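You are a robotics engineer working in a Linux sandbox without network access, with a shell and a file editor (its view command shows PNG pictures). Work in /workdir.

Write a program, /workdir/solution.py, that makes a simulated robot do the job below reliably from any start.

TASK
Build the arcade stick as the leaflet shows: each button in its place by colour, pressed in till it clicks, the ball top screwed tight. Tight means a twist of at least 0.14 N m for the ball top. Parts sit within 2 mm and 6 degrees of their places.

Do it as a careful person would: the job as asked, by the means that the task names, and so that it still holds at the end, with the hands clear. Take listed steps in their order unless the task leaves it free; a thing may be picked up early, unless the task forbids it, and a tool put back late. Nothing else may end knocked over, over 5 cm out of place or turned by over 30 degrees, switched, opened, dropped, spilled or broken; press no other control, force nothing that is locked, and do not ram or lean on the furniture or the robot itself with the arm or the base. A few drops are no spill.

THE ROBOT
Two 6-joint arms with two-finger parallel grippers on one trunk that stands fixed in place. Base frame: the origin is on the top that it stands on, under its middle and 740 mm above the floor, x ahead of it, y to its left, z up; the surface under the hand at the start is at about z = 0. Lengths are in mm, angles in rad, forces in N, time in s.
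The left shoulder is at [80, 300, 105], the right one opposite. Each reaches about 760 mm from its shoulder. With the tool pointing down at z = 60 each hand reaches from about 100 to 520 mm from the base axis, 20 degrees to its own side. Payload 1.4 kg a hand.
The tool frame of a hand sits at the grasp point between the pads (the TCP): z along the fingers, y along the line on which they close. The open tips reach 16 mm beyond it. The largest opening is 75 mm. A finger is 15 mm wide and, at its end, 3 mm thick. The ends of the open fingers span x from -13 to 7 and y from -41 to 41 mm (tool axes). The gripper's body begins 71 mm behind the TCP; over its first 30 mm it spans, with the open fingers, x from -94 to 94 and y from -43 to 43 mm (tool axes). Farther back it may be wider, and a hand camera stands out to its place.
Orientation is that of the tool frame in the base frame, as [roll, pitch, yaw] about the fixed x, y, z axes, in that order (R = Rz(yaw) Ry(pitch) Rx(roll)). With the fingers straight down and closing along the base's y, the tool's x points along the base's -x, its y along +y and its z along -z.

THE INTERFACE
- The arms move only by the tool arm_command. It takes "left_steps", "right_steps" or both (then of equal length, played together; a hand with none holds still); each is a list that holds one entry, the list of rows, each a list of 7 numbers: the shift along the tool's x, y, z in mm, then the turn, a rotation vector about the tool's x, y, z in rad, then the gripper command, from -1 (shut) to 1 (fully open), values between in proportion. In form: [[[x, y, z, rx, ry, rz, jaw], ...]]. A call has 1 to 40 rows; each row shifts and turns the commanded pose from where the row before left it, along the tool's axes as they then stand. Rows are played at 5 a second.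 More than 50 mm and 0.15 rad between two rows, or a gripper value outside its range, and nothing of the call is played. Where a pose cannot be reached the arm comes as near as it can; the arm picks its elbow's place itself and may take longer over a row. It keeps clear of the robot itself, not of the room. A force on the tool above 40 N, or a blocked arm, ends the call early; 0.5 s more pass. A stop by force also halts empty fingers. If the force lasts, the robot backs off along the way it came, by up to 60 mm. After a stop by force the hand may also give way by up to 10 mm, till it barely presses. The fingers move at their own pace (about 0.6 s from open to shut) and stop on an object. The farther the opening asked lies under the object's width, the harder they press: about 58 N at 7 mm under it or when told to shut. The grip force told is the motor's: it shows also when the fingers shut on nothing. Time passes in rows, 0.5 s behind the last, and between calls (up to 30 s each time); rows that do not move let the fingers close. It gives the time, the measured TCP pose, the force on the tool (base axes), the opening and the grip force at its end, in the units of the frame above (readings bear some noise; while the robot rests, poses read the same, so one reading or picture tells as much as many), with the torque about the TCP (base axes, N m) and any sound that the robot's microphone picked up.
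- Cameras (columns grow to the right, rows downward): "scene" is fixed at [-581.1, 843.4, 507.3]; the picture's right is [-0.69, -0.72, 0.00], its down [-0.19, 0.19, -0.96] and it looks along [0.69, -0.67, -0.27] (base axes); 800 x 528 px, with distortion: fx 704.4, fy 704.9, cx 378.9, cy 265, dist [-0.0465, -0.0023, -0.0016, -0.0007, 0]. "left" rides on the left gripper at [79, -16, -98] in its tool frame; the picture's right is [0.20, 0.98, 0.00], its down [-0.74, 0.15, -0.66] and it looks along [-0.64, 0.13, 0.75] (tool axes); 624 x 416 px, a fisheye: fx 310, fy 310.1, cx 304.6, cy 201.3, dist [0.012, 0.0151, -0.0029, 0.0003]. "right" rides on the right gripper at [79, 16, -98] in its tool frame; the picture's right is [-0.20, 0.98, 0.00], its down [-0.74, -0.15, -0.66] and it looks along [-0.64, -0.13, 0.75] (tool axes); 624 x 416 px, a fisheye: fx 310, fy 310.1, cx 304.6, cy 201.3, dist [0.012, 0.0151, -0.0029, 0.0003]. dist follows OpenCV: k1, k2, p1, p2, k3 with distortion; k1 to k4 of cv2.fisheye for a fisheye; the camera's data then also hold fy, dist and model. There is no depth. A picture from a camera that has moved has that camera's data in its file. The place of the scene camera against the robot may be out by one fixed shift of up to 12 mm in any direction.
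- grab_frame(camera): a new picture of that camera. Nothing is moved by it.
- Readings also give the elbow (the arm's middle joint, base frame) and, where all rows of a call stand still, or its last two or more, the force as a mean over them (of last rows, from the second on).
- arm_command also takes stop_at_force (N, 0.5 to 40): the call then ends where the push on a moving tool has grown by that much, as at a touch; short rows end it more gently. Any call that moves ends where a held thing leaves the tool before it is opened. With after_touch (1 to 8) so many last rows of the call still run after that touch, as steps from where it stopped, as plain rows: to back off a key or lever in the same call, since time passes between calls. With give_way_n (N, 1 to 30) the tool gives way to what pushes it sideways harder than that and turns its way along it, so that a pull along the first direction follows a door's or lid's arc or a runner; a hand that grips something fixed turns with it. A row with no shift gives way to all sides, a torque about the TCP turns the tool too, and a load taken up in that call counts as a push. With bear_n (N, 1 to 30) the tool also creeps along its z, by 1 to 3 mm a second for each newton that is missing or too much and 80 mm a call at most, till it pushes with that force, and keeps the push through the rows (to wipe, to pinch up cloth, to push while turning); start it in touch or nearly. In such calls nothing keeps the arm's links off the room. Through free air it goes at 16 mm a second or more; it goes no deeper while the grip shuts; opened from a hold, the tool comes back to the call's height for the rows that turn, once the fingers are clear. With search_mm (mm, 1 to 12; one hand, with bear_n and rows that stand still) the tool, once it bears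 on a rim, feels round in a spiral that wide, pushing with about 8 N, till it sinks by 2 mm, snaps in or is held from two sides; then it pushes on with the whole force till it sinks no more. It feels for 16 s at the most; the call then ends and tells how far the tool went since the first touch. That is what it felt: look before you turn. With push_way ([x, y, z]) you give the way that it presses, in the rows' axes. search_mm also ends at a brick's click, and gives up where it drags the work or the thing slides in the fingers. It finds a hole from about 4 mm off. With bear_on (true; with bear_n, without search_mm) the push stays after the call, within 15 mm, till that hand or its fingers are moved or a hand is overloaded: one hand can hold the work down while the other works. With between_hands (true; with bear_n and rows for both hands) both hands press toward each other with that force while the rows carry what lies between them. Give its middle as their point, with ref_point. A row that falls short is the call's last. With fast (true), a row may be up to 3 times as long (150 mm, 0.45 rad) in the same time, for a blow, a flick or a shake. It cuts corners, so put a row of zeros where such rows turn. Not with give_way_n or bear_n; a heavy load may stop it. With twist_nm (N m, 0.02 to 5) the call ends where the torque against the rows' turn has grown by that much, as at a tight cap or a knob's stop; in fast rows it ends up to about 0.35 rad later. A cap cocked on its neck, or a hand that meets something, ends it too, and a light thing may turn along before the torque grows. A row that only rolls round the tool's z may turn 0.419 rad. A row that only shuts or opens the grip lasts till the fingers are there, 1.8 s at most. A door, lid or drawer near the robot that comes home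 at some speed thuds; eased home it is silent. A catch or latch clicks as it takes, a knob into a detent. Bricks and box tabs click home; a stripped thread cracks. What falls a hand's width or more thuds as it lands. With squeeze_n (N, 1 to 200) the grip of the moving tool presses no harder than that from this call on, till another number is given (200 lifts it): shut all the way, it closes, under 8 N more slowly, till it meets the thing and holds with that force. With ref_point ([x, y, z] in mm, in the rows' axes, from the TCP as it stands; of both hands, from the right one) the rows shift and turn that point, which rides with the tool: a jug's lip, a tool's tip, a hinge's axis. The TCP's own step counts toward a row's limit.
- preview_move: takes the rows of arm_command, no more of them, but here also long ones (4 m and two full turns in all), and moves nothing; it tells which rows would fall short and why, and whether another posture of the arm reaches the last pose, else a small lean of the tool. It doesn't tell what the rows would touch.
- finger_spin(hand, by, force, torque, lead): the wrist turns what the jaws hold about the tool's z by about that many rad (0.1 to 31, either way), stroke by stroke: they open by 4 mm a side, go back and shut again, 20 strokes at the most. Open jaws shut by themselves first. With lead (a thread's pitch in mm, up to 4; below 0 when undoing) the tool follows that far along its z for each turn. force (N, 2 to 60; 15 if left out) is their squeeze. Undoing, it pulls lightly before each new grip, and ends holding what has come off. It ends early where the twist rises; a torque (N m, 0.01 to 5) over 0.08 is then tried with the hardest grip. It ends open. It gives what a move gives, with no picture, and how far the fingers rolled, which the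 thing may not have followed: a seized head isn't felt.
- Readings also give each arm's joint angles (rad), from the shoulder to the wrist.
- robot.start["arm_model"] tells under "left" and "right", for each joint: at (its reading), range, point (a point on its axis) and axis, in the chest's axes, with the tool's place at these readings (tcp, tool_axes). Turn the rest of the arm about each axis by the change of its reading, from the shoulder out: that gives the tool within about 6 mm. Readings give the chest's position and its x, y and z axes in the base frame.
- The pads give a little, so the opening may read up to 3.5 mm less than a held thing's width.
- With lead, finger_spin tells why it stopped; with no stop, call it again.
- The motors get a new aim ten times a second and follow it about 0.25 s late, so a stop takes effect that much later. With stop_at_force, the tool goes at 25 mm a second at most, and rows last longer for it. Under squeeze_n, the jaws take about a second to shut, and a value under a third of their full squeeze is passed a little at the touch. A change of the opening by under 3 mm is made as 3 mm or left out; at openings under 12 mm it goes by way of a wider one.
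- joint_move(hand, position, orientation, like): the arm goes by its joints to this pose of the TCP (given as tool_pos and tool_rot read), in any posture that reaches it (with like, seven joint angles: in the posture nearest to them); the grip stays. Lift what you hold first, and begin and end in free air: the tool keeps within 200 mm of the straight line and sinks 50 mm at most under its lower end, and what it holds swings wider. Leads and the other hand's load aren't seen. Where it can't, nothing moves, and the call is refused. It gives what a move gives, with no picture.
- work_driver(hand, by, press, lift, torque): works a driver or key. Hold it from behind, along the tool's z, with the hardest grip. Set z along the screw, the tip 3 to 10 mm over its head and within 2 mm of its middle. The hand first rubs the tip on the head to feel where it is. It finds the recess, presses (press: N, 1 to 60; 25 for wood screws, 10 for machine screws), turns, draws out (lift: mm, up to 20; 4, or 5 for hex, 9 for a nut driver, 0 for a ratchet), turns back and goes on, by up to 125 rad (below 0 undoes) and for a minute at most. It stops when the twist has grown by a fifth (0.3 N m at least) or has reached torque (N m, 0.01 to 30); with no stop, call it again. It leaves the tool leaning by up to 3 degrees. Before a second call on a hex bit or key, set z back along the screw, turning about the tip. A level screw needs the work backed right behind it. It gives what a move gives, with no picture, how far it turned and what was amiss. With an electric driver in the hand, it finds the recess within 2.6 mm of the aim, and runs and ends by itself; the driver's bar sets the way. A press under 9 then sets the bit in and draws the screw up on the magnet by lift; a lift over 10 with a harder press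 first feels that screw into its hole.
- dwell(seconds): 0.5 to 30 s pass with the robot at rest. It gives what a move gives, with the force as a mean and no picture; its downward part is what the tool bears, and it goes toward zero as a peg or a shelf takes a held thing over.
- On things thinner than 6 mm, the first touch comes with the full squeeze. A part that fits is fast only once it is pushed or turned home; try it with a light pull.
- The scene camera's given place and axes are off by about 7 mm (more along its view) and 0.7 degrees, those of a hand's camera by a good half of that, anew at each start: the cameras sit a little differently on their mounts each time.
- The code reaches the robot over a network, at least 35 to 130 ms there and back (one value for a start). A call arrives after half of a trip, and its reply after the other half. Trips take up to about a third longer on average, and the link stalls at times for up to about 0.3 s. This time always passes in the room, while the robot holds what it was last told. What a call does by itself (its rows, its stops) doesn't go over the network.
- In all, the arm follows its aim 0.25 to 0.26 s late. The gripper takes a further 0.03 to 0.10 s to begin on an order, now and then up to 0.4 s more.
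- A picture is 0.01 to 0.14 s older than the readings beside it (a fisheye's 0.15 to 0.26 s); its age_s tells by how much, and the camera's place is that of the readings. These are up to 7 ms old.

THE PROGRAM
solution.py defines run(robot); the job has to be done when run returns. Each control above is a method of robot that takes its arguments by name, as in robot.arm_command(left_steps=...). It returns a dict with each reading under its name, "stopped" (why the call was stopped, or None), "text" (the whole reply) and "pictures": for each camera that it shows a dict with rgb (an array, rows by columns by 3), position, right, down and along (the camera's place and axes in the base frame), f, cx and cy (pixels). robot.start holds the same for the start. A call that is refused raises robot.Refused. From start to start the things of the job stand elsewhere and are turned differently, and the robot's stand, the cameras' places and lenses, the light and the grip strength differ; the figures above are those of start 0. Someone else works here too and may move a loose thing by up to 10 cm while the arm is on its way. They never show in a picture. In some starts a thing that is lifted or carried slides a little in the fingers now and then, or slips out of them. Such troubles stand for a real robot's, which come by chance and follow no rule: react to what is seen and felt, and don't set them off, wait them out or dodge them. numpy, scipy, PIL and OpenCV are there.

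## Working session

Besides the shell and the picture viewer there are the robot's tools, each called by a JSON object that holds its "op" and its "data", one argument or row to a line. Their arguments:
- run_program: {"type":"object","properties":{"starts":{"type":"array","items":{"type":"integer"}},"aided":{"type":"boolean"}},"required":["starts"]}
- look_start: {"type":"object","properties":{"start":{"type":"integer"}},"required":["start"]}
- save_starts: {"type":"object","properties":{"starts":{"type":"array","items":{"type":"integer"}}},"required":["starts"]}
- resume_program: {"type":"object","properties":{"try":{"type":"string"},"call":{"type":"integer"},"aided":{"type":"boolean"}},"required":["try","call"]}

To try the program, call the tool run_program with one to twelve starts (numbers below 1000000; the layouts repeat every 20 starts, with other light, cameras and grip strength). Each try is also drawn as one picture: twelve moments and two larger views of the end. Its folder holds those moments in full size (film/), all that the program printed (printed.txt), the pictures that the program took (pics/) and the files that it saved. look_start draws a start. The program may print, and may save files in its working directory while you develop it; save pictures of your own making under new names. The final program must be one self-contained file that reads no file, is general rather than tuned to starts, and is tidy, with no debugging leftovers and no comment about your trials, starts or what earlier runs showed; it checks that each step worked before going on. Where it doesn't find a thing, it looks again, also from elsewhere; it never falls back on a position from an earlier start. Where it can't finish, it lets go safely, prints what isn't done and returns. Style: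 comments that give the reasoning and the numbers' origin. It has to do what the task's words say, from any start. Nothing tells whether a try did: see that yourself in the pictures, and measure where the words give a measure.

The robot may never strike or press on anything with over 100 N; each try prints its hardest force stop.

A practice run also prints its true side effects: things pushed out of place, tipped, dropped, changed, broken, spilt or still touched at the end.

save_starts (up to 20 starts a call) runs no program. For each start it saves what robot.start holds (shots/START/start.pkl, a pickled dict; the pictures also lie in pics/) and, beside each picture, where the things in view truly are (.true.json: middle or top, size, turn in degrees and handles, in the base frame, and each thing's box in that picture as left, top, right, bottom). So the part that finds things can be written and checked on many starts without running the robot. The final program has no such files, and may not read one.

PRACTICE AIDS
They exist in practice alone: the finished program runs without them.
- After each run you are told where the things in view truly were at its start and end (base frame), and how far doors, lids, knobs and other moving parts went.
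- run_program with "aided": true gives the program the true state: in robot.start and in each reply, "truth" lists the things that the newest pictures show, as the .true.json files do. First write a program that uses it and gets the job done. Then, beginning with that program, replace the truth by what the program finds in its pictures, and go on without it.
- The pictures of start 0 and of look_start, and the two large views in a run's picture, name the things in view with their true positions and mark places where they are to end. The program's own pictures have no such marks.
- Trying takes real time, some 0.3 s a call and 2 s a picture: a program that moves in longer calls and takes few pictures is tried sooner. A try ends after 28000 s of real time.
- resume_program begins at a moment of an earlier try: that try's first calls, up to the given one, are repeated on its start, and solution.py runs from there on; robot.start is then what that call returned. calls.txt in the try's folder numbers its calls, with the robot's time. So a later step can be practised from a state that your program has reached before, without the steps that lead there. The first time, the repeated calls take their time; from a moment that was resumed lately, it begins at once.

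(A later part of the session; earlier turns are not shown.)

```bash
cd /workdir; cat src/70_hand.py
```

```text
# --------------------------------------------------------------------------------------------------
# A hand at the bench: choosing its poses, moving clear of things, and steering what it holds by sight
# --------------------------------------------------------------------------------------------------
HOVER = 32.0           # over a grasp: the fingertips are then well above the tallest part
TRAVEL_HEIGHT = 145.0  # of the TCP: a button hanging 33 mm under it passes over the shaft
PARKING_TURN = 0.3     # outward; farther, and the right wrist comes near the wall
TOUCH = 5.0            # N; a part that slides in freely raises the force read by 3 N at most
SPARE_OPENING = 15.0   # the jaws open this much wider than the part that they are to take
TIP = np.array([-2.5, 0.0, 15.5])  # the middle of the fingertips in tool axes
TIP_CORNERS = np.array([[x, y, z] for x, z in ((-10, 13.3), (5.1, 16.3)) for y in (-1, 1)])

TURNS = np.array([frame(rot(heading * UP)) for heading in np.radians(np.arange(0, 360, 15))])
PITCHES = np.array([frame(rot(pitch * Y) @ DOWNWARD) for pitch in np.arange(-3.1, 3.15, 0.1)])
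# Every way to hold a turned part, in its axes: the jaws close across its axis, at any turn and pitch.
HOLDS = (TURNS[:, None] @ PITCHES).reshape(-1, 4, 4)

# The washer's way past the sleeve's top: mm toward its low side, mm up, and how far it is swung back to level.
# The sideways moves are longer than its play, since the wrist gives way by about 4 mm for each newton.
WASHER_WAY = ((1.2, 4.5, 0), (4, 3.5, 0), (4, 0, 0), (-5, 0, 0), (-5, -2, 0.4), (-2, -7, 0.4), (0, -9, 0.4))

Plan = namedtuple("Plan", "cost hand part axis tool direct")


def carried(tools, points):
    """Where points given in tool axes are, at each of many tool poses."""
    return points @ np.swapaxes(tools[:, :3, :3], 1, 2) + tools[:, None, :3, 3]


def above_floor(tools, opening, height):
    """The tool poses, each raised as far as it takes for its fingertips to stay at this height or above."""
    lowest = carried(tools, TIP_CORNERS * [1, opening / 2, 1])[..., 2].min(1)
    tools = tools.copy()
    tools[:, 2, 3] += np.maximum(height - lowest, 0)
    return tools


def withdrawn(tool, length):
    """The pose from which the fingers come down on this one without moving across their pads."""
    return shifted(tool, length * unit(UP - tool[2, 1] * tool[:3, 1]))


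def gripped(pose):
    """A part's pose in tool axes once the jaws have centred and squared it; its y is the tool's."""
    axis = unit(pose[:3, 2] * [1, 0, 1])
    return frame(np.c_[np.cross(Y, axis), Y, axis], pose[:3, 3] * [1, 0, 1])


class Hand(Arm):
    def __init__(self, robot, name, bench):
        super().__init__(robot, name)
        self.bench = bench
        self.kind = None              # of the part in the fingers
        self.taken = self.held = None  # its pose in tool axes when it was gripped, and when it was last seen
        self.case_error = np.eye(4)   # how the case lay off its known pose when this hand last saw it
        self.failed = []              # poses that came to nothing
        self.parked = False

    # ---- choosing poses

    def clearance(self, tools, opening, skip=None):
        """How near the hand and its load come to anything, at each tool pose."""
        edges = (([6, 3.5, 15.5], [6, 8, -12], 4), ([6, 12, -23], [6, 27, -59], 4),
                 ([-10, 3.5, 15.5], [-67, 6, -53], 8), ([-12, 8, -12], [-30, 18, -56], 4))
        finger = np.vstack([np.linspace(*edge) for edge in edges]) + opening / 2 * Y
        body = np.vstack([50 * circle(16), 25 * circle(8), 55 * circle(8) - 100 * UP]) + [-44, 0, -71]
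        camera = self.mount[:3, 3] + 22 * DIRECTIONS[::20]
        load = apply(self.held, self.kind.shape.rings(6)[[0, -1]]) if self.kind else []
        points = np.vstack([finger, finger * [1, -1, 1], body, camera, *load])
        placed = carried(tools, points)
        # The fingertips and the load are meant to come close to what is under them.
        grace = 12.0 * (norm(points[:, [0, 2]] - TIP[[0, 2]], axis=1) < 30)[:, None] * UP
        hand = np.minimum(self.bench.clearance(placed, skip), self.bench.headroom(placed + grace)).min(1)
        # The sideways wrist joint's motor does not roll with the hand; it stands out by 95 mm along its axis.
        motor = 60 * level(np.pi + self.solve(tools)[:, 5]) - WRIST_TO_TCP
        return np.minimum(hand, self.bench.clearance(carried(tools, motor[:, None]))[:, 0] - 40)

    def rate(self, tools, opening, skip, rise):
        """A cost for working at each tool pose and up to `rise` above it; infinite where it cannot be done."""
        room = np.minimum(self.room(tools), self.room(frame(place=rise * UP) @ tools))
        # A plan made with empty fingers keeps a reserve, for the part is never held quite as planned.
        least_room, least_clear = (0.0, -1) if self.kind else (0.05, 1.5)
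        clear, reached = np.full(len(tools), -np.inf), room > least_room
        if reached.any():
            clear[reached] = self.clearance(tools[reached], opening, skip)
        # The wrist is soft: the fingers give way sideways under a push unless they are right below it.
        slant = norm((tools[:, :3, :3] @ unit(WRIST_TO_TCP))[:, :2], axis=1)
        cost = 4 * np.maximum(1 - clear / 12, 0) ** 2 + np.maximum(1 - room / 0.2, 0) ** 2 + 3 * slant ** 2
        cost += 0.1 * self.solve(tools)[:, 5] ** 2
        for pose in self.failed:
            cost += 3 * self.alike(tools, pose, 25, 0.45)
        return np.where(clear > least_clear, cost, np.inf)

    @staticmethod
    def alike(tools, pose, distance, angle):
        return ((norm(tools[..., :3, 3] - pose[:3, 3], axis=-1) < distance)
                & (np.sum(tools[..., :3, :3] * pose[:3, :3], (-2, -1)) > 1 + 2 * np.cos(angle)))

    def placing(self, kind, held, seat):
        """The cost and the tool pose for offering a part, held so, to its seat on the case."""
        foot = apply(self.bench.case.pose @ self.case_error, seat)
        tools = frame(place=foot) @ TURNS @ kind.offered @ inv(held)
        cost = self.rate(tools, 2 * kind.shape.radius + 8, foot, 12)
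        rise = unit(apply(tools[0], self.mount[:3, 3]) - foot)[2]
        cost += (1 - rise) ** 2 if rise > 0.3 else np.inf  # the camera has to look down on the panel
        if kind is DUST_WASHER:  # it ends level, half way down the shaft
            cost += self.rate(frame(place=foot - 20 * UP) @ TURNS @ inv(held), 2 * WASHER.radius + 8, foot, 28)
        if kind is BALL_TOP:  # it has to be turned there, by 30 degrees either way at least
            cost = np.mean([np.roll(cost, k) for k in range(-2, 3)], 0)
        return cost.min(), tools[cost.argmin()]

    def plan(self, part, seat, loyalty):
        """The best way to take a part: so that it can go straight to its seat, or else just to move it.

        A grasp other than the one that the hand stands over has to be better by `loyalty`.
        """
        shape, axis = part.kind.shape, part.pose[:3, 2]
        opening, lying = 2 * shape.radius + SPARE_OPENING, abs(axis[2]) < 0.7
        # For a low part the tips feel for the ground, whose height the arm knows to 2 mm only.
        ground = self.bench.floor(part.place)
        lowest = ground + np.clip(part.floor + shape.foot_depth(axis) - ground - 8, -2.5, 2.5)
        rolled = shape is BALL and axis[2] < 0.99  # it has to settle on its flat before its axis can be trusted
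        best, placings = Plan(np.inf, self, part, axis, None, False), {}
        for axis in (axis, -axis) if shape is SLEEVE and lying else (axis,):  # the sleeve's ends are alike
            pose = frame(tilt_to(axis) @ rot(lying * np.arctan2(axis[1], axis[0]) * UP), part.place)
            # The jaws square a lying button or sleeve that they meet a little askew.
            grips = [frame(rot(skew * UP) @ pose[:3, :3], apply(pose, shape.grip * UP))
                     for skew in ((0, 0.25, -0.25) if lying and shape is not BALL else (0,))]
            tools = np.vstack([grip @ HOLDS @ frame(place=shape.overlap * UP - TIP) for grip in grips])
            tools = tools[(tools[:, 2, 2] < -0.55) & (np.abs(tools[:, 2, 1]) < (0.1 if lying else 0.4))]
            tools = above_floor(tools, opening, lowest)
            costs = self.rate(tools, opening, part.place, HOVER)
            costs += 5 * tools[:, 2, 1] ** 2 + 40 * (tools[:, :3, 1] @ axis) ** 2
            costs += loyalty * ~self.alike(tools, self.tool, 60, 0.09 * max(loyalty, 1) ** 0.5)
            for k in np.argsort(costs):
                if costs[k] >= best.cost:
                    break
                held = gripped(inv(tools[k]) @ pose)
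                pitch = round(np.arctan2(held[0, 2], held[2, 2]), 2)
                if pitch not in placings:
                    placings[pitch] = np.inf if rolled else 1.5 * self.placing(part.kind, held, seat)[0]
                # Setting it down to take it anew is a detour, the longer the less upright it gets on the way.
                detour = 7 + 2 * held[2, 2] + (not lying) * 3
                cost = costs[k] + min(placings[pitch], detour)
                if cost < best.cost:
                    best = Plan(cost, self, part, axis, tools[k], placings[pitch] < detour)
        return best

    # ---- moving

    def lifted(self, tool):
        """The posture over a pose at travelling height, leaning outward as far as the wrist's range demands."""
        across, place = level(self.solve(tool)[0] + np.pi / 2), np.r_[tool[:2, 3], max(tool[2, 3], TRAVEL_HEIGHT)]
        leaning = [frame(rot(-lean * across) @ tool[:3, :3], place) for lean in np.arange(0, 1.2, 0.05)]
        return max(map(self.motors_for, leaning), key=lambda motors: min(self.slack(motors), 0.08))

    @staticmethod
    def folded(turn):
        """A posture with the hand drawn in and 250 mm up, above everything but the leaflet."""
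        return np.array([turn, 0.0, 1.3, 1.45, 0.0, 0.0])

    def route(self, end):
        """Postures that lead up and over to a high one: straight, or drawn in if something is in the way."""
        start = self.lifted(self.tool)
        if self.bench.table is None:  # nothing is known yet, and the hands are where they started
            return [start, self.folded(start[0]), end]
        inward = [self.folded(self.side * min(self.side * motors[0], PARKING_TURN)) for motors in (start, end)]
        tried = []
        for route in ([start, end], [start, self.folded(start[0]), self.folded(end[0]), end], [start, *inward, end]):
            passed = [self.true_tool(motors) for a, b in zip(route, route[1:]) for motors in np.linspace(a, b, 20)]
            clear = self.clearance(np.array(passed), max(self.jaw, self.opening))
            if clear.min() > min(14, clear[0] - 2, clear[-1] - 2):
                return route
            tried.append((clear.min(), route))
        return max(tried, key=lambda entry: entry[0])[1]

    def travel(self, tool):
        near = self.alike(frame(tool[:3, :3], np.r_[tool[:2, 3], self.tool[2, 3]]), self.tool, 12, 0.25)
        self.parked = False
        self.settle(tool, [] if near else self.route(self.lifted(tool)))

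    def park(self):
        """Wait to the side, out of the other arm's way."""
        if not self.parked:
            self.play(self.spaced(self.route(self.folded(PARKING_TURN * self.side))))
            self.parked = True

    def survey(self, turns, nod=0.0):
        """Views straight down from 300 mm, as the arm swings from the middle of the table to its own side."""
        for turn in turns:
            posture = np.array([self.side * turn, 0.08 - nod / 2, 1.35 + 1.5 * nod, 1.48, 0.35 * self.side, -1.4 * self.side])
            if self.tool[2, 3] < 180:
                self.play(self.spaced(self.route(self.folded(posture[0]))))
            self.jaw, self.parked = 0, False  # shut fingers hide less
            self.play(self.spaced([posture] * 3))
            self.take_reading()
            yield self.look()

    # ---- holding and steering

    def pick_up(self, kind, pose):
        """Shut the jaws on a part that lies at this pose in tool axes, and lift it."""
        low, wide = self.tool, self.jaw
        self.kind, self.held = kind, gripped(pose)
        try:
            self.set_jaw(0, kind.squeeze)
            self.check_grip()
            self.slide(shifted(low, HOVER * UP))
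            self.check_grip()
        except Trouble:  # a poor hold would not last the way, so the part goes back where it lay
            if self.loaded:
                self.slide(low)
            self.release(wide - self.opening)
            self.slide(withdrawn(low, HOVER))
            raise
        # The pads may have pushed it along the floor. That is the one way left open, since one picture tells
        # little along the line of sight, unless the part is wide and plain enough for its size to tell.
        lying = abs((self.tool @ pose)[2, 2]) < 0.7
        way = X + UP if kind in (DUST_WASHER, BALL_TOP) else UP if lying else X
        self.taken = self.held
        self.taken = self.held = self.find_held(self.look(), way, differing)

    def find_held(self, view, way, contrast=None):
        """The held part's pose in tool axes, if it has moved mainly this way (in its own axes) since it was taken."""
        starts = [np.r_[shift * unit(way), 0, 0, 0] for shift in (-8, -4, 4, 8)]
        if self.kind is DUST_WASHER:
            starts += [np.r_[0, 0, 0, swing * Y] for swing in (-0.6, -0.3, 0.3, 0.6)]
        return outline_fit(view, self.kind, self.taken, np.maximum(3 * way, 0.25), (5, 4, 3, 2, 2), contrast, starts).held

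    @property
    def loaded(self):
        return bool(self.kind) and self.opening > self.kind.shape.radius and self.reading("grasp_force") > 5

    def check_grip(self):
        # The pads give by up to 3.5 mm, and a button held by its body is 3 mm thinner than its flange.
        if not -5 < self.opening - 2 * self.kind.shape.radius < 2:
            raise Trouble(f"the jaws stand at {self.opening:.0f} mm")

    def release(self, spare):
        self.set_jaw(self.opening + spare)
        self.kind = self.held = None

    def find_case(self, view):
        """The case's pose as it appears to this hand here, the arm's errors included."""
        case, hidden = self.bench.case, finger_mask(view)
        if self.kind:
            hidden |= silhouette(view, apply(view.tool @ self.held, 1.15 * self.kind.shape.rings(16)))
        fit = case.follow(view, case.pose @ self.case_error, 0.003, hidden) or case.search(view)
        if not fit:
            raise Trouble("the panel is not to be seen")
        error = step_between(case.pose, fit.case) * [1, 1, 1, 0, 0, 1]
        if norm(error[:2]) > 20:  # several times what a calibrated arm errs by
            case.pose = case.pose @ twist(error * [1, 1, 0, 0, 0, 1])
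            raise Trouble("the case has been moved")
        self.case_error = twist(error)
        return fit.case

    def locate(self):
        """From a new picture: the case's pose, and the held part's pose in case axes."""
        self.check_grip()
        view = self.look()
        # Its weight or a touch may have slid it down or up between the pads.
        end_on = abs(unit(apply(inv(self.taken), self.mount[:3, 3]))[2]) > 0.85  # then that cannot be seen
        self.held = self.find_held(view, X + UP if self.kind is DUST_WASHER else X if end_on else UP)
        case = self.find_case(view)
        return case, inv(case) @ view.tool @ self.held

    def foot(self):
        return apply(self.locate()[1], self.kind.shape.foot)

    def steer(self, spot, tolerance):
        """Set the held part as it is to be offered, its foot at a spot in case axes; returns where the foot is."""
        for attempt in range(8):
            case, part = self.locate()
            foot = apply(part, self.kind.shape.foot)
            if attempt == 7 or attempt and norm((foot - spot) * [1, 1, 0.3]) < tolerance * (1 + 0.15 * attempt):
                return foot
            move = frame(tilt_to((part @ inv(self.kind.offered))[:3, 2]).T, spot) @ frame(place=-foot)
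            self.settle(case @ move @ inv(case) @ self.tool)

    def lower(self, drops, sway=0.0):
        """Go down by each of these lengths in turn, as long as nothing bears the held part; tells if all went."""
        idle = self.push
        for k, drop in enumerate(drops):
            self.slide(shifted(self.tool, -drop * UP), *((0.6, sway) if k and sway else (2.5,)))
            if self.push - idle > TOUCH:
                return False
        return True

    def lower_onto_thread(self, drop):
        """The ball's bore takes 4 mm of the shaft before the thread bears it; tells if it sank that far."""
        self.lower([drop + 4.5])
        return self.foot()[2] < SHAFT_HEIGHT - 2.5

    def offer(self, seat, enters, spacing):
        """Steer the held part over its seat and lower it by `enters`, which tells whether it went in.

        The picture tells least along the camera's line of sight. A part that stands on the rim is at a known
        height, which settles that; if it still does not go in, places `spacing` mm apart are tried round it.
        """
        along = unit((inv(self.bench.case.pose) @ self.tool)[:3, 0] * [1, 1, 0])
        around = ((0, 0), (0, 0), (1, 0), (-1, 0), (0, 1), (0, -1), (2, 0), (-2, 0))
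        for attempt, (ahead, aside) in enumerate(around, 1):
            foot = self.steer(seat + 5 * UP + spacing * (ahead * along + aside * np.cross(UP, along)), spacing / 3)
            top = self.tool
            if enters(foot[2] - seat[2]):
                return
            sunk = seat[2] - self.foot()[2] - 0.5
            if sunk > 5:  # it is in, and has only rubbed on the way
                return
            sight, most = unit(self.held[:3, 3] - self.mount[:3, 3]), 5 / attempt ** 2
            self.taken = shifted(self.held, sight * np.clip(sunk, -most, most) / (self.tool[2, :3] @ sight))
            self.slide(top)
            self.settle(top)
        raise Misfit("it does not go into its place")

    def work_over(self, seat, ledge):
        """Lower the tipped washer over the shaft's end, and past the sleeve's top at the height `ledge`.

        Its hole is only 1.5 mm wider than the sleeve, too little for the arm. So its low side is brought down
        well clear of the sleeve and then drawn against it, which centres the hole.
        """
        for height in ledge - np.array([0.3, 1.8, -1, 0.3]):
            foot = self.steer(seat + 7 * UP, 0.8)
            top, idle, washer = self.tool, self.push, self.tool @ self.held
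            downhill = unit(washer[:3, 2] * [1, 1, 0])
            pivot = apply(washer, WASHER.foot - WASHER.window * X)
            for out, up, swing in WASHER_WAY:
                shift = out * downhill + (height + up - foot[2]) * UP
                self.slide(frame(rot(swing * np.cross(downhill, UP)), pivot + shift) @ shifted(top, -pivot), 3)
                if self.push - idle > TOUCH and not swing:
                    break
            if self.foot()[2] < ledge - 6:
                return
            self.slide(shifted(self.tool, (top[2, 3] - self.tool[2, 3]) * UP), 4)
            if angle_between(self.taken[:3, 2], self.held[:3, 2]) > 0.3:
                raise Trouble("it has swung round in the fingers")
            self.settle(top)
        raise Misfit("it does not pass the sleeve")

    def wind_back(self, arc, squeeze):
        """Swing the open jaws back to the first of an arc's postures, and grip."""
        self.play(self.spaced(arc[np.argmin(norm(arc - self.aim, axis=1))::-1], 45))
        self.take_reading()  # the hand creeps off by up to a millimetre with each stroke
        self.play([arc[0]])
        self.set_jaw(0, squeeze)

    def run_down(self, arc):
        """Turn what is between the jaws through an arc; tells whether a rising twist ended that early."""
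        self.wind_back(arc, 35)  # the pads then bear 0.4 N m before they slip and walk off
        stopped = self.send(arc, twist_nm=0.2)
        self.set_jaw(2 * BALL.radius + SPARE_OPENING)
        return bool(stopped)

    def tighten(self, arc, torque):
        """Turn on in small steps till the twist reads this much at rest; tells whether it came to that."""
        self.wind_back(arc, 200)
        for motors in np.linspace(arc[:-1], arc[1:], 2, endpoint=False, axis=1).reshape(-1, 6)[1:]:
            self.play([motors])
            tight = self.reading("moment")[2] >= torque
            if tight:
                break
        self.set_jaw(2 * BALL.radius + SPARE_OPENING)
        return tight
```

```bash
cd /workdir; cat src/60_bench.py; cat w/drop.py; ls w/; cat w/dall.py
```

```text
# --------------------------------------------------------------------------------------------------
# The bench: where the loose parts lie, and what the hands have to keep clear of
# --------------------------------------------------------------------------------------------------
# The kit's mat lies centred under the case. Sizes as measured on plan views.
MAT_HALF, MAT_HEIGHT = np.array([140.0, 320.0]), 4.0
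PEGS, PEG_HEIGHT = np.array([[-50.0, 190, 0], [20, -190, 0]]), 13.0    # for the sleeve and the ball
RACK, RACK_HEIGHT = np.array([-105.0, 220, 0]), 11.0                   # two ribs that bear the washer
SHAFT_HEIGHT = 35.0                                                    # over the panel
ARM_FOOT, FOOT_PLATE_HALF = np.array([60.0, 300.0]), (42, 110)         # of either arm, in the base frame
LEAFLET_HALF_WIDTH, LEAFLET_HALF_DEPTH, LEAFLET_LEAN = 210.0, 96.0, 0.35  # it stands like a tent


def bare(view):
    """The pixels that show the green table or the blue mat."""
    ground = tinted(view, [Tone(GREENS, (GREY[1], 1), (0, 9)), Tone(BLUES, (0.3, 1), (0, 9))])
    return (ground > TEAL.mask(view) | SHAFT_SLEEVE.mask(view)).astype(np.uint8)


def gap(*excesses):
    """The signed distance from a body, given how far a point lies beyond each of its faces."""
    excess = np.stack(np.broadcast_arrays(*excesses))
    return norm(np.maximum(excess, 0), axis=0) + np.minimum(excess.max(0), 0)


class Part:
    """A loose part: its pose, the height it rests on, and the view that shows it best."""

    def __init__(self, kind, place, floor, view, doubt):
        self.kind, self.pose, self.floor, self.view, self.doubt = kind, frame(place=place), floor, view, doubt
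        self.match = None  # of its sighting, once it is measured

    @property
    def place(self):
        return self.pose[:3, 3]

    @property
    def sure(self):
        """Shadows and corners may look like a colourless part, but not like a washer that barely shows on the panel."""
        faint = self.kind is DUST_WASHER and self.floor == PANEL_HEIGHT
        return self.match > (0.9 if self.kind.coloured or faint else 1.2)


class Bench:
    def __init__(self):
        self.case, self.parts = Case(), []
        self.mat = None                      # its axes are those of the case as it stood at first
        self.leaflet = None                  # its axes start in the middle of its front foot
        self.table = None                    # its middle and half size; there may be a wall at any side
        self.clutter = np.zeros((0, 3))      # points on things that are no part of the job
        self.spots = np.zeros((0, 3))        # flat places to set a part down on
        self.ball_axis = UP                  # the ball top comes standing on the flat round its bore
        self.ball_upset = False              # whether it may have rolled off that

    @property
    def rack(self):
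        return np.r_[apply(self.mat, RACK)[:2], RACK_HEIGHT]

    def floor(self, points):
        """The height of the panel, mat or table under the points."""
        over = [np.all(np.abs(apply(inv(pose), points)[..., :2]) < half, -1)
                for pose, half in ((self.case.pose, PANEL_HALF), (self.mat, MAT_HALF))]
        return np.select(over, [PANEL_HEIGHT, MAT_HEIGHT])

    def support(self, place, shape):
        """The height that a part rests on beside the case; over the mat's edge it leans, and sinks by degrees."""
        beyond = np.max(np.abs(apply(inv(self.mat), place)[:2]) - MAT_HALF)
        return np.interp(beyond, [-2, shape.radius - 3, shape.radius], [MAT_HEIGHT, MAT_HEIGHT / 2, 0])

    def on_panel(self, view, kind):
        """The pixels that have a kind's colour and stand out from the panel."""
        face = self.case.silhouette(view) > finger_mask(view)
        if not kind.black or not face.any():
            return kind.mask(view)
        # The washer is only a fifth darker than the panel, whose own brightness varies by more than that.
        blue = cv2.GaussianBlur(view.rgb[..., 2], (0, 0), 1)
        usual = cv2.medianBlur(np.uint8(np.where(face, blue, np.median(blue[face]))), 91)
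        return kind.mask(view) & (blue < 0.9 * usual)

    def patches(self, view, kind, lost):
        """The outlines of the patches that have a kind's colour.

        The case is black, grey and white, so a colourless kind is looked for on it only when one is `lost`.
        """
        def disc(width):
            return cv2.getStructuringElement(cv2.MORPH_ELLIPSE, (width, width))

        mask = colour = kind.mask(view)
        if not kind.coloured:
            mask = np.uint8(colour > self.case.silhouette(view, 3, PANEL_HEIGHT - MAT_HEIGHT))
        if lost and not kind.coloured:
            shaft = silhouette(view, apply(self.case.pose, SHAFT + 8 * circle(8) + [[0 * UP], [SHAFT_HEIGHT * UP]]))
            mask |= self.on_panel(view, kind) & (self.case.silhouette(view, -2) > shaft)
            mask = colour & cv2.morphologyEx(cv2.morphologyEx(mask, cv2.MORPH_OPEN, disc(3)), cv2.MORPH_CLOSE, disc(9))
        mask = cv2.morphologyEx(np.uint8(mask > finger_mask(view)), cv2.MORPH_OPEN, disc(5))
        return [outline[:, 0] for outline in cv2.findContours(mask, cv2.RETR_EXTERNAL, cv2.CHAIN_APPROX_NONE)[0]]

    def blobs(self, view, lost):
        """The patches of about a part's size that lie on the table, the mat or the panel, as parts."""
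        hidden, ground, face, eye = finger_mask(view), bare(view), self.case.silhouette(view, -7), view.pose[:3, 3]
        for kind in KINDS:
            for outline in self.patches(view, kind, kind is lost):
                middle = outline.mean(0)
                if covered(face, outline).any():
                    floor = PANEL_HEIGHT
                elif kind is DUST_WASHER and norm(view.on_level(middle, RACK_HEIGHT) - self.rack) < 12:
                    floor = RACK_HEIGHT
                else:
                    floor = self.support(view.on_level(middle, (MAT_HEIGHT + kind.shape.height) / 2), kind.shape)
                place = view.on_level(middle, floor + kind.shape.height / 2)
                distance = norm(place - eye)
                across = (view.rays(outline) @ tilt_to(eye - place))[:, :2] * distance
                # Blur takes a pixel or two off each side of a patch.
                width, length = np.sort(cv2.minAreaRect(across.astype(np.float32))[1]) + 3 * distance / view.focal[0]
                if not (distance < 480 and 1.2 < width / kind.shape.radius < 3.6
                        and 1.5 * kind.shape.radius < length < 1.5 * np.hypot(2 * kind.shape.radius, kind.shape.height)):
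                    continue
                around = outline + 4 * unit(outline - middle)
                cut_off = np.mean(covered(hidden, around) | ~view.inside(around))
                if floor == PANEL_HEIGHT:
                    seats = apply(self.case.pose, HOLES[list(self.case.filled)])
                    loose = np.all(norm(seats - view.on_level(middle, PANEL_HEIGHT + 4), axis=1) > 12)
                else:
                    loose = np.mean(covered(ground, around)) > 0.25
                plate = np.all(np.abs(np.abs(place[:2]) - ARM_FOOT) < FOOT_PLATE_HALF)
                if loose and cut_off < (0.35 if kind.coloured else 0.1) and self.inset(place) > 12 and not plate:
                    yield Part(kind, place, floor, view, distance * (1 + 4 * cut_off))

    def notice(self, view, lost=None):
        """Bring the list of loose parts up to date with a picture."""
        ground = bare(view)

        def gone(part):
            pixels = view.project(part.place + np.vstack([4 * circle(4), 11 * circle(10)]))
            return norm(part.place - view.pose[:3, 3]) < 400 and np.all(view.inside(pixels) & covered(ground, pixels))

        def ghost(part):
            """The dark or pale side of another part, which lies on the same line of sight."""
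            sight = unit(part.place - part.view.pose[:3, 3])
            return not part.kind.coloured and any(
                norm(np.cross(other.place - part.place, sight)) < other.kind.shape.radius + 3
                for other in self.parts if KINDS.index(other.kind) < KINDS.index(part.kind))

        self.parts = [part for part in self.parts if not gone(part)]
        for blob in self.blobs(view, lost):
            same = [part for part in self.parts if part.kind is blob.kind and norm(part.place - blob.place) < 25]
            if all(blob.doubt < 0.9 * part.doubt for part in same) and not ghost(blob):
                if blob.kind.coloured or self.measure(blob):
                    self.parts = [part for part in self.parts if part not in same] + [blob]
        self.parts = [part for part in self.parts if not ghost(part)]

    def map_out(self, views):
        """Find the leaflet, other things and the free places in a plan view made of all the pictures."""
        self.mat = self.case.pose
        shown, free, pale, gaudy = np.zeros((4, *PLAN.shape[:2]), np.float32)
        for view in views:
            pixels = view.project(PLAN)
            seen = view.inside(pixels) & ~covered(finger_mask(view), pixels) & (norm(PLAN - view.pose[:3, 3], axis=-1) < 520)
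            _, saturation, brightness = view.tones
            shown += seen
            free += seen & covered(bare(view), pixels)
            pale += seen & covered((saturation < 0.25) & (brightness > 0.8) & (bare(view) == 0), pixels)
            gaudy += seen & covered((saturation > 0.4) & (bare(view) == 0), pixels)
        free, pale, gaudy = np.array([free, pale, gaudy]) / np.maximum(shown, 1)

        # The leaflet's foot is a line with paper behind it, and bare table before it and beyond its ends.
        patch = PLAN[:60, :200] - PLAN[30, 100]
        guesses = []
        for turn in np.radians(np.arange(-14, 15)):
            x, y, _ = np.moveaxis(patch @ rot(turn * UP), -1, 0)
            paper = (x >= 0) & (np.abs(y) < LEAFLET_HALF_WIDTH)
            pattern = (2.0 * paper - 1) * (np.abs(x) < 12) * (np.abs(y) < LEAFLET_HALF_WIDTH + 30)
            _, score, _, (j, i) = cv2.minMaxLoc(cv2.matchTemplate(pale - free, pattern.astype(np.float32), cv2.TM_CCORR))
            guesses.append((score, turn, i, j))
        _, turn, i, j = max(guesses)
        self.leaflet = frame(rot(turn * UP), PLAN[i + 30, j + 100])

        def wide(cells, radius):
            return cv2.distanceTransform(cells.astype(np.uint8), cv2.DIST_L2, 3) * PLAN_CELL > radius

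        self.clutter = PLAN[::8, ::8][~wide(~wide(gaudy > 0.7, 24), 24)[::8, ::8]]
        floors = self.floor(PLAN)
        flat = wide((free > 0.3) & (floors == 0), 32) | wide((free > 0.3) & (floors == MAT_HEIGHT), 32)
        self.spots = (PLAN + floors[..., None] * UP)[::12, ::12][flat[::12, ::12]]
        table = PLAN[wide(free > 0.5, 10)][:, :2]
        self.table = (table.max(0) + table.min(0)) / 2, np.ptp(table, axis=0) / 2 + 10

    def measure(self, part, known=False):
        """Find how a part lies from its outline in its view, or refine what is known; tells whether it was there."""
        view, hidden, shape = part.view, finger_mask(part.view), part.kind.shape
        axes, play = ([part.pose[:3, 2]], 8) if known else (DIRECTIONS[RESTS[shape]], 24)
        if part.floor < PANEL_HEIGHT:
            colour, hidden = part.kind.mask(view), hidden | self.case.silhouette(view)
        else:
            colour = self.on_panel(view, part.kind)
        sighting = Sighting(view, shape, colour, hidden, part.place, part.floor, axes, play)
        part.match = sighting.match
        if part.sure:
            if shape is BALL and self.ball_upset:
                self.ball_axis = ball_axis(view, sighting.pose[:3, 3], self.ball_axis)
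            axis = self.ball_axis if shape is BALL else sighting.pose[:3, 2]
            # The least true lean, on the mat's edge, is 7 degrees; the sleeve would topple there, and the ball roll.
            upright = angle_between(axis, UP) < {SLEEVE: 0.5, BALL: 0.3}.get(shape, 0.09)
            part.pose = frame(tilt_to(UP if upright else axis), sighting.pose[:3, 3])
        return part.sure

    def inset(self, points):
        """How far each point lies inside the table's far edge and its sides."""
        middle, half = self.table
        return np.minimum(middle[0] + half[0] - points[..., 0], half[1] - np.abs(points[..., 1] - middle[1]))

    def clearance(self, points, skip=None):
        """How far each point is from the nearest thing that stands about, but for what is at the place `skip`."""
        # Upright cylinders as x, y, radius and top: first the camera pole, which leans back, and the arms' feet.
        posts = [(0, 0, 50, 900), (-80, 0, 85, 900), (*ARM_FOOT, 68, 200), (*ARM_FOOT * [1, -1], 68, 200),
                 (*self.rack[:2], 16, RACK_HEIGHT), (*apply(self.case.pose, SHAFT)[:2], 10, PANEL_HEIGHT + SHAFT_HEIGHT)]
        posts += [(*peg[:2], 4, PEG_HEIGHT) for peg in apply(self.mat, PEGS)]
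        posts += [(*point[:2], 14, 45) for point in self.clutter]
        posts += [(*part.place[:2], max(part.kind.shape.radius, 10) + 2, part.floor + part.kind.shape.height + 2)
                  for part in self.parts]
        posts = np.array([post for post in posts if skip is None or norm(post[:2] - skip[:2]) > 12])
        apart = norm(points[..., None, :2] - posts[:, :2], axis=-1)
        x, y, z = np.moveaxis(apply(inv(self.leaflet), points), -1, 0)
        face = (np.abs(x - LEAFLET_HALF_DEPTH) - LEAFLET_HALF_DEPTH) * np.cos(LEAFLET_LEAN) + z * np.sin(LEAFLET_LEAN)
        return np.min([gap(apart - posts[:, 2], points[..., 2:] - posts[:, 3]).min(-1),
                       gap(face, np.abs(y) - LEAFLET_HALF_WIDTH), self.inset(points)], 0)

    def headroom(self, points):
        """How far each point is from the table, the mat and the case."""
        distance = points[..., 2]
        for pose, half, height in ((self.case.pose, PANEL_HALF, PANEL_HEIGHT), (self.mat, MAT_HALF, MAT_HEIGHT)):
            x, y, _ = np.moveaxis(np.abs(apply(inv(pose), points)), -1, 0)
            distance = np.minimum(distance, gap(x - half[0], y - half[1], points[..., 2] - height))
        return distance
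# dev: drop each listed kind once while it is carried
import random as _rnd
_DROP=set()
_trav=Hand.travel
def _trav2(s,T):
    if 'insert' in [f.name for f in _tb.extract_stack()] and s.robot.tag in _DROP:
        _DROP.discard(s.robot.tag); r=_rnd.Random(str(s.reply['time'])+str(s.aim))
        path=s.spaced(s.route(s.lifted(T))); k=r.randint(2,min(len(path)-1,30))
        cm=[s.aim+s.lead,*np.clip(np.array(path[:k+1])+s.lead,*s.limits.T)]; P=[s.chain(q)[0] for q in cm]
        rows=[[*map(float,step_between(a,b)),-1 if i<k-1 else .4] for i,(a,b) in enumerate(zip(P,P[1:]))]
        s.reply=s.robot.arm_command(**{f"{s.name}_steps":[rows]}); s.aim=cm[-1]-s.lead; s.jaw=52; s.parked=False
        log('DROPPED at',_r(s.tool[:3,3],0)); raise Trouble('dropped on purpose')
    return _trav(s,T)
Hand.travel=_trav2
V.npy
__pycache__
a.png
a1.py
a2.py
a3.py
a4.py
a5.py
a6.py
b.png
b1.py
b2.py
b3.py
b4.py
b5.py
b6.py
b7.py
b8.py
b9.py
bexp.py
blobs.pkl
blobs_011_start0.pkl
blobs_011_start13.pkl
blobshow.py
blobstat.py
bs.sh
c.png
c1.py
c2.py
c3.py
c4.py
c4_006_start0.pkl
c4_006_start10.pkl
c4_006_start13.pkl
cam.py
d1.py
d2.py
d3.py
d4.py
d5.py
dall.py
devhook.py
drop.py
ds.py
dv.py
e1.py
e2.py
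e3.py
e4.py
e5.py
e6.py
ed.py
exp.py
exp2.py
exp3.py
exp4.py
exp5.py
exp6.py
expbase.py
exph.py
f1.py
f2.py
f3.py
f4.py
fit_004_start1.pkl
fit_004_start13.pkl
fit_004_start4.pkl
g1.py
ip.py
jumps.py
kin.py
lib.py
m.sh
maps.py
mock.py
mont.py
mosaic.png
o.png
pan.py
piv.py
pix.py
pv.py
rad.py
scenes.png
sh.sh
shaft.py
show.sh
st.py
strip.py
t.py
t1.py
t14.py
t2.py
t3.py
t4.py
t5.py
t6.py
t7.py
trace.py
wexp.py
wv.py
wv2.py
_pp=Job.prepare
def _pp2(s):
    _pp(s); r=_rnd.Random(str(s.case.pose))
    for k in r.sample(range(10),3)+[10,11,12]: _DROP.add((STEPS[k].kind.name,STEPS[k].hole))
Job.prepare=_pp2
```

```bash
cd /workdir; ls runs/m11 runs/m4 | head -20; grep -n "none is to be" -m1 runs/m11/dev.txt; grep -n "held as it is" -m2 runs/m4/dev.txt; cat w/m.sh w/sh.sh
```

```text
runs/m11:
dev.pkl
dev.txt
pics

runs/m4:
dev.pkl
dev.txt
pics
226:[399 48s] TROUBLE in fetch none is to be seen where a hand can take it
115:[210 29s] TROUBLE in insert held as it is, it cannot be brought to its place
128:[225 37s] TROUBLE in insert held as it is, it cannot be brought to its place
export OMP_NUM_THREADS=1 OPENBLAS_NUM_THREADS=1
cd /workdir/w; timeout 550 python3 mock.py "$@" 2>&1 | tail -${N:-8}
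# sh.sh RUN FROM-pattern NLINES
sed -n "/${2:-case}/,\$p" /workdir/runs/$1/dev.txt | sed "s/^\[\([0-9]*\) [0-9]*s\]/\1/; s/np.float64//g; s/  */ /g; s/\.0\([],]\)/\1/g; s/, / /g; s/-0\([] ]\)/0\1/g" | cut -c1-${W:-170} | head -${3:-40}
```

```bash
cd /workdir; sed -n 215,232p runs/m11/dev.txt | cut -c1-200; echo ------; sed -n 100,130p runs/m4/dev.txt | cut -c1-200; cat w/trace.py
```

```text
[365 45s]   recover
[368 45s]  meas shaft v368 d348 True 1.59 [252.0, 187.0, 17.0] tilt 1/0 err [-0.3, 0.0, 0.0]
[378 46s]  travel L [334.0, 128.0, 130.0] pitch 0.30 roll 0.00 j6 0.1 slack 0.46
[380 46s]  in_place False [-92.1 149.9 -39.4]
[380 46s]  travel L [248.0, 192.0, 58.0] pitch 0.70 roll 0.00 j6 -0.6 slack 0.50
[382 46s]  meas shaft v382 d148 False 0.59 [252.0, 187.0, 17.0] tilt 75/0 err [0.0, 0.3, 0.0]
[382 46s]  travel L [249.0, -135.0, 51.0] pitch 0.76 roll 0.00 j6 1.4 slack 0.47
[384 47s]  SEARCH
[387 47s]  meas shaft v387 d348 True 1.59 [251.0, 187.0, 17.0] tilt 2/0 err [-0.1, -0.2, 0.0]
[397 48s]  travel L [248.0, 192.0, 58.0] pitch 0.70 roll 0.00 j6 -0.6 slack 0.50
[399 48s]  meas shaft v399 d148 False 0.60 [251.0, 187.0, 17.0] tilt 76/0 err [-0.2, 0.1, 0.0]
[399 48s] TROUBLE in fetch none is to be seen where a hand can take it
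[399 48s]   recover
[402 48s]  meas shaft v402 d348 True 1.55 [252.0, 186.0, 17.0] tilt 2/0 err [-0.3, 0.1, 0.0]
[412 49s]  travel L [336.0, 130.0, 130.0] pitch 0.30 roll 0.00 j6 -0.5 slack 0.42
[414 49s]  in_place False [-92.1 149.9 -39.4]
[414 49s]  travel L [248.0, 192.0, 58.0] pitch 0.70 roll 0.00 j6 -0.6 slack 0.50
[416 50s]  meas shaft v416 d148 False 0.58 [252.0, 186.0, 17.0] tilt 76/0 err [0.1, 0.3, 0.0]
------
[191 27s]   loc 0.87 foot [-0.1, -1.0, 5.1] slid [-0.0, -0.0, 0.0] tilt 0/0 err [0.3, -0.1, -0.3] Fz 0.0
[193 27s]   loc 0.90 foot [-0.1, 0.2, 5.1] slid [-0.0, -0.0, 0.0] tilt 0/0 err [0.3, -0.1, -0.3] Fz 0.0
[197 27s]  travel R [311.0, 11.0, 95.0] pitch 0.30 roll 0.00 j6 -0.1 slack 0.51
[199 27s]  in_place True [ 17.  -70.   -7.5]
[199 27s]  travel R [311.0, 11.0, 87.0] pitch 0.30 roll 0.00 j6 -0.1 slack 0.54
[202 27s]    > arm_command {} [308.5, 0.3, 72.0] F [0, 0, np.float64(13.1)] M [0, 0, 0] w 0.0 0 ['heard: snap'] 
[203 27s]  pressed
[203 27s] ===== purple button 5 t 281.2
[203 27s]  meas purpl v108 d179 True 1.93 [430.0, 330.0, 20.0] tilt 0/0 err [0.6, -0.4, 0.3]
[203 28s]  meas purpl v131 d174 True 1.91 [255.0, -105.0, 20.0] tilt 1/0 err [0.6, 0.4, 0.4]
[203 28s]  travel R [254.0, -109.0, 69.0] pitch 0.20 roll 0.00 j6 0.5 slack 0.56
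[205 28s]  meas purpl v205 d167 True 1.92 [255.0, -104.0, 20.0] tilt 3/0 err [0.5, 0.0, -0.2]
[207 28s]  meas purpl v207 d142 True 1.72 [255.0, -105.0, 20.0] tilt 0/0 err [-0.2, 0.2, -0.1]
[210 29s]  grip 32.4 moved [0.7, 0.0, -0.1] 0.89 [-0.2, 0.0, 17.1] [-0.2, -0.0, -0.98] F [0.0, 0.0, 0.0]
[210 29s]   insert
[210 29s] TROUBLE in insert held as it is, it cannot be brought to its place
[210 29s]   recover
[210 29s]   set_down
[210 36s]  travel R [356.0, -201.0, 69.0] pitch 0.20 roll -0.00 j6 -0.1 slack 0.58
[215 36s]  travel R [303.0, -24.0, 95.0] pitch 0.30 roll 0.00 j6 -0.3 slack 0.54
[217 36s]  in_place False [  60.2 -286.5  -35.8]
[217 36s]  meas purpl v215 d166 True 1.91 [361.0, -200.0, 20.0] tilt 3/0 err [0.8, 0.5, 0.1]
[218 37s]  travel L [426.0, 330.0, 69.0] pitch 0.20 roll 0.00 j6 -0.1 slack 0.58
[220 37s]  meas shaft v220 d186 True 1.77 [415.0, 415.0, 13.0] tilt 0/0 err [1.1, 0.2, -0.3]
[220 37s]  meas purpl v220 d160 True 1.88 [431.0, 330.0, 20.0] tilt 5/0 err [1.4, -0.5, -0.1]
[222 37s]  meas purpl v222 d135 True 1.94 [431.0, 330.0, 20.0] tilt 0/0 err [0.8, -0.6, 0.4]
[225 37s]  grip 32.4 moved [0.1, 0.0, -0.1] 0.89 [-0.1, 0.0, 16.2] [-0.2, 0.0, -0.98] F [0.0, 0.0, 0.0]
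[225 37s]   insert
[225 37s] TROUBLE in insert held as it is, it cannot be brought to its place
[225 37s]   recover
[225 37s]   set_down
def _truth(robot,name,p):
    T=robot.truth or []
    for t in T:
        if 'case' in t['name']: robot.tcase=frame(rot(np.radians(t['yaw']+90)*UP),[t['centre'][0],t['centre'][1],56])
    c=robot.__dict__.get('tcase')
    L=[t for t in T if name in t['name']]
    if c is None or not L: return None,None
    t=min(L,key=lambda t:norm(apply(inv(c),t['centre'])-p))
    return apply(inv(c),t['centre']),t
def _wrap(cls,name,after=None,before=None):
    f=getattr(cls,name)
    def g(self,*a,**k):
        if before: before(self,*a,**k)
        try: r=f(self,*a,**k)
        except Trouble as e:
            if not hasattr(e,'told'): e.told=1; log('TROUBLE in',name,e)
            raise
        if after: after(self,r,*a,**k)
        return r
    setattr(cls,name,g)
_J=[]; _REC=[]
def _r(v,n=1): return np.round(v,n).tolist()
def _hp(h,T):
    q=h.motors_for(T); return f"{h.name[0].upper()} {_r(T[:3,3],0)} pitch {np.arcsin(-T[2,0]):.2f} roll {np.arcsin(T[2,1]):.2f} j6 {q[5]:.1f} slack {h.slack(q):.2f}"
def _ax(T): a=unit(np.r_[-T[:2,0],0]); return np.array([a,np.cross(UP,a),UP])
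_wrap(Job,'__init__',lambda s,r,*a:_J.append(s))
def _prep(s,r):
    log('case',_r(s.case.pose[:3,3]),'leaflet',_r(apply(inv(s.case.pose),s.bench.leaflet[:3,3])),_r(np.degrees(s.bench.leaflet[1,0])),'true',_truth(s.robot,'leaflet',UP)[0],'clutter',len(s.bench.clutter),'spots',len(s.bench.spots))
    for h in s.hands: log(h.name,_r(h.errors[:12]*1000,0),_r(h.errors[12:15]),_r(h.errors[15:17]*1000,0))
    log('parts',len(s.bench.parts),[(p.kind.name[:6],*_r(p.place[:2],0)) for p in s.bench.parts])
_wrap(Job,'prepare',_prep)
def _do(s,step): s.robot.tag=(step.kind.name,step.hole); log('=====',step.kind.name,step.hole,'t',s.hand.reply.get('time'))
_wrap(Job,'do',before=_do)
_Sinit=Sighting.__init__
def _S2(s,*a,**k): _Sinit(s,*a,**k); Sighting.last=s
Sighting.__init__=_S2
def _meas(s,r,part,*a,**k):
    v=part.view; C=s.case.pose; p=apply(inv(C),part.place); rb=_J[0].robot; keep=rb.truth
    rec=[x for x in _VIEWS if x['n']==v.n][0]; rb.truth=rec['truth']; t,T=_truth(rb,part.kind.name,p); rb.truth=keep; g=Sighting.last
    _REC.append(dict(what='measure',n=v.n,kind=part.kind.name,pose=part.pose,raw=g.pose,floor=part.floor,case=C,tool=v.tool,true=t,tilt=T and T['tilt'],sure=r))
    if r or 'notice' not in [f.name for f in _tb.extract_stack()]: log(f' meas {part.kind.name[:5]} v{v.n} d{norm(part.place-v.pose[:3,3]):.0f}',r,f'{g.match:.2f}',_r(part.place,0),f'tilt {np.degrees(angle_between(g.pose[:3,2],UP)):.0f}/{T and T["tilt"]}','err',t is not None and _r(_ax(v.tool)@(p-t)))
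_wrap(Bench,'measure',_meas)
_wrap(Hand,'travel',before=lambda s,T:log(' travel',_hp(s,T)))
_wrap(Hand,'pick_up',lambda s,r,k,p:log(' grip',s.opening,'moved',_r(step_between(gripped(p),s.held)[:3]),round(outline_fit.last.share,2),_r(s.held[:3,3]),_r(s.held[:3,2],2),'F',_r(s.reading('wrist_force'))))
_wrap(Job,'fetch',lambda s,r,*a:r or log(' NOT DIRECT'))
_wrap(Job,'in_place',lambda s,r,step:log(' in_place',r,_truth(s.robot,step.kind.name,step.seat)[0]))
_wrap(Job,'press',lambda s,r,step:log(' pressed'))
for _n in ('set_down','insert','screw','recover'): _wrap(Job,_n,before=lambda s,*a,_n=_n:log(' ',_n))
_wrap(Job,'search',before=lambda s,*a:log(' SEARCH'))
_of=outline_fit
def outline_fit(*a,**k):
    f=_of(*a,**k); outline_fit.last=f; return f
def _loc(s,r):
    C,P=r; t,T=_truth(s.robot,s.kind.name,P[:3,3]); f=outline_fit.last; B=_ax(inv(C)@s.tool)
    seat=min([x.seat for x in STEPS],key=lambda x:norm((x-P[:3,3])[:2]))
    _REC.append(dict(what='locate',n=_VIEWS[-1]['n'],kind=s.kind.name,taken=s.taken,held=s.held,case=C,part=P,true=t,tilt=T and T['tilt'],filled=set(s.bench.case.filled)))
    log(f'  loc {f.share:.2f} foot',_r(B@(apply(P,s.kind.shape.foot)-seat)),'slid',_r(step_between(s.taken,s.held)[:3]),f'tilt {np.degrees(angle_between(P[:3,2],UP)):.0f}/{T and T["tilt"]}','err',t is not None and _r(B@(P[:3,3]-t)),'Fz',s.reading('wrist_force')[2])
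_wrap(Hand,'locate',_loc)
_TW=[]
_wrap(Hand,'slide',lambda s,r,*a:'work_over' in [f.name for f in _tb.extract_stack()] and log('  wo',round(s.push,1),*(lambda t,T:(t,T and T['tilt']))(*_truth(s.robot,'washer',SHAFT))))
def _snd(s,r,*a,**k):
    st=[f.name for f in _tb.extract_stack()]
    if 'twist_nm' in k or 'tighten' in st and 'wind_back' not in st:
        T=_truth(s.robot,'ball',SHAFT)[1]; _TW.append(f'{s.reading("moment")[2]*100:.0f}'+'!'*bool(r)+(f'@{T.get("yaw",0):.0f}' if T and (r or 'tighten' in st) else ''))
_wrap(Arm,'send',_snd)
def _tw(): t=' '.join(_TW); _TW.clear(); return t
_wrap(Job,'ball_height',lambda s,r,*a:log('  ball',r and round(r,1),round(outline_fit.last.share,2),_truth(s.robot,'ball',SHAFT)[0],'Mz',_tw()))
_wrap(Job,'screw',lambda s,r,*a:log('  tight',_tw()))
_run=run
def run(robot):
    robot=Spy(robot)
    try: _run(robot)
    except Exception: log(_tb.format_exc()); print(_tb.format_exc()[-400:])
    log('END',_J[0].hand.reply.get('time'))
    dev_save(robot,case=_J[0].case.pose,rec=_REC,errors={h.name:h.errors for h in _J[0].hands})
```

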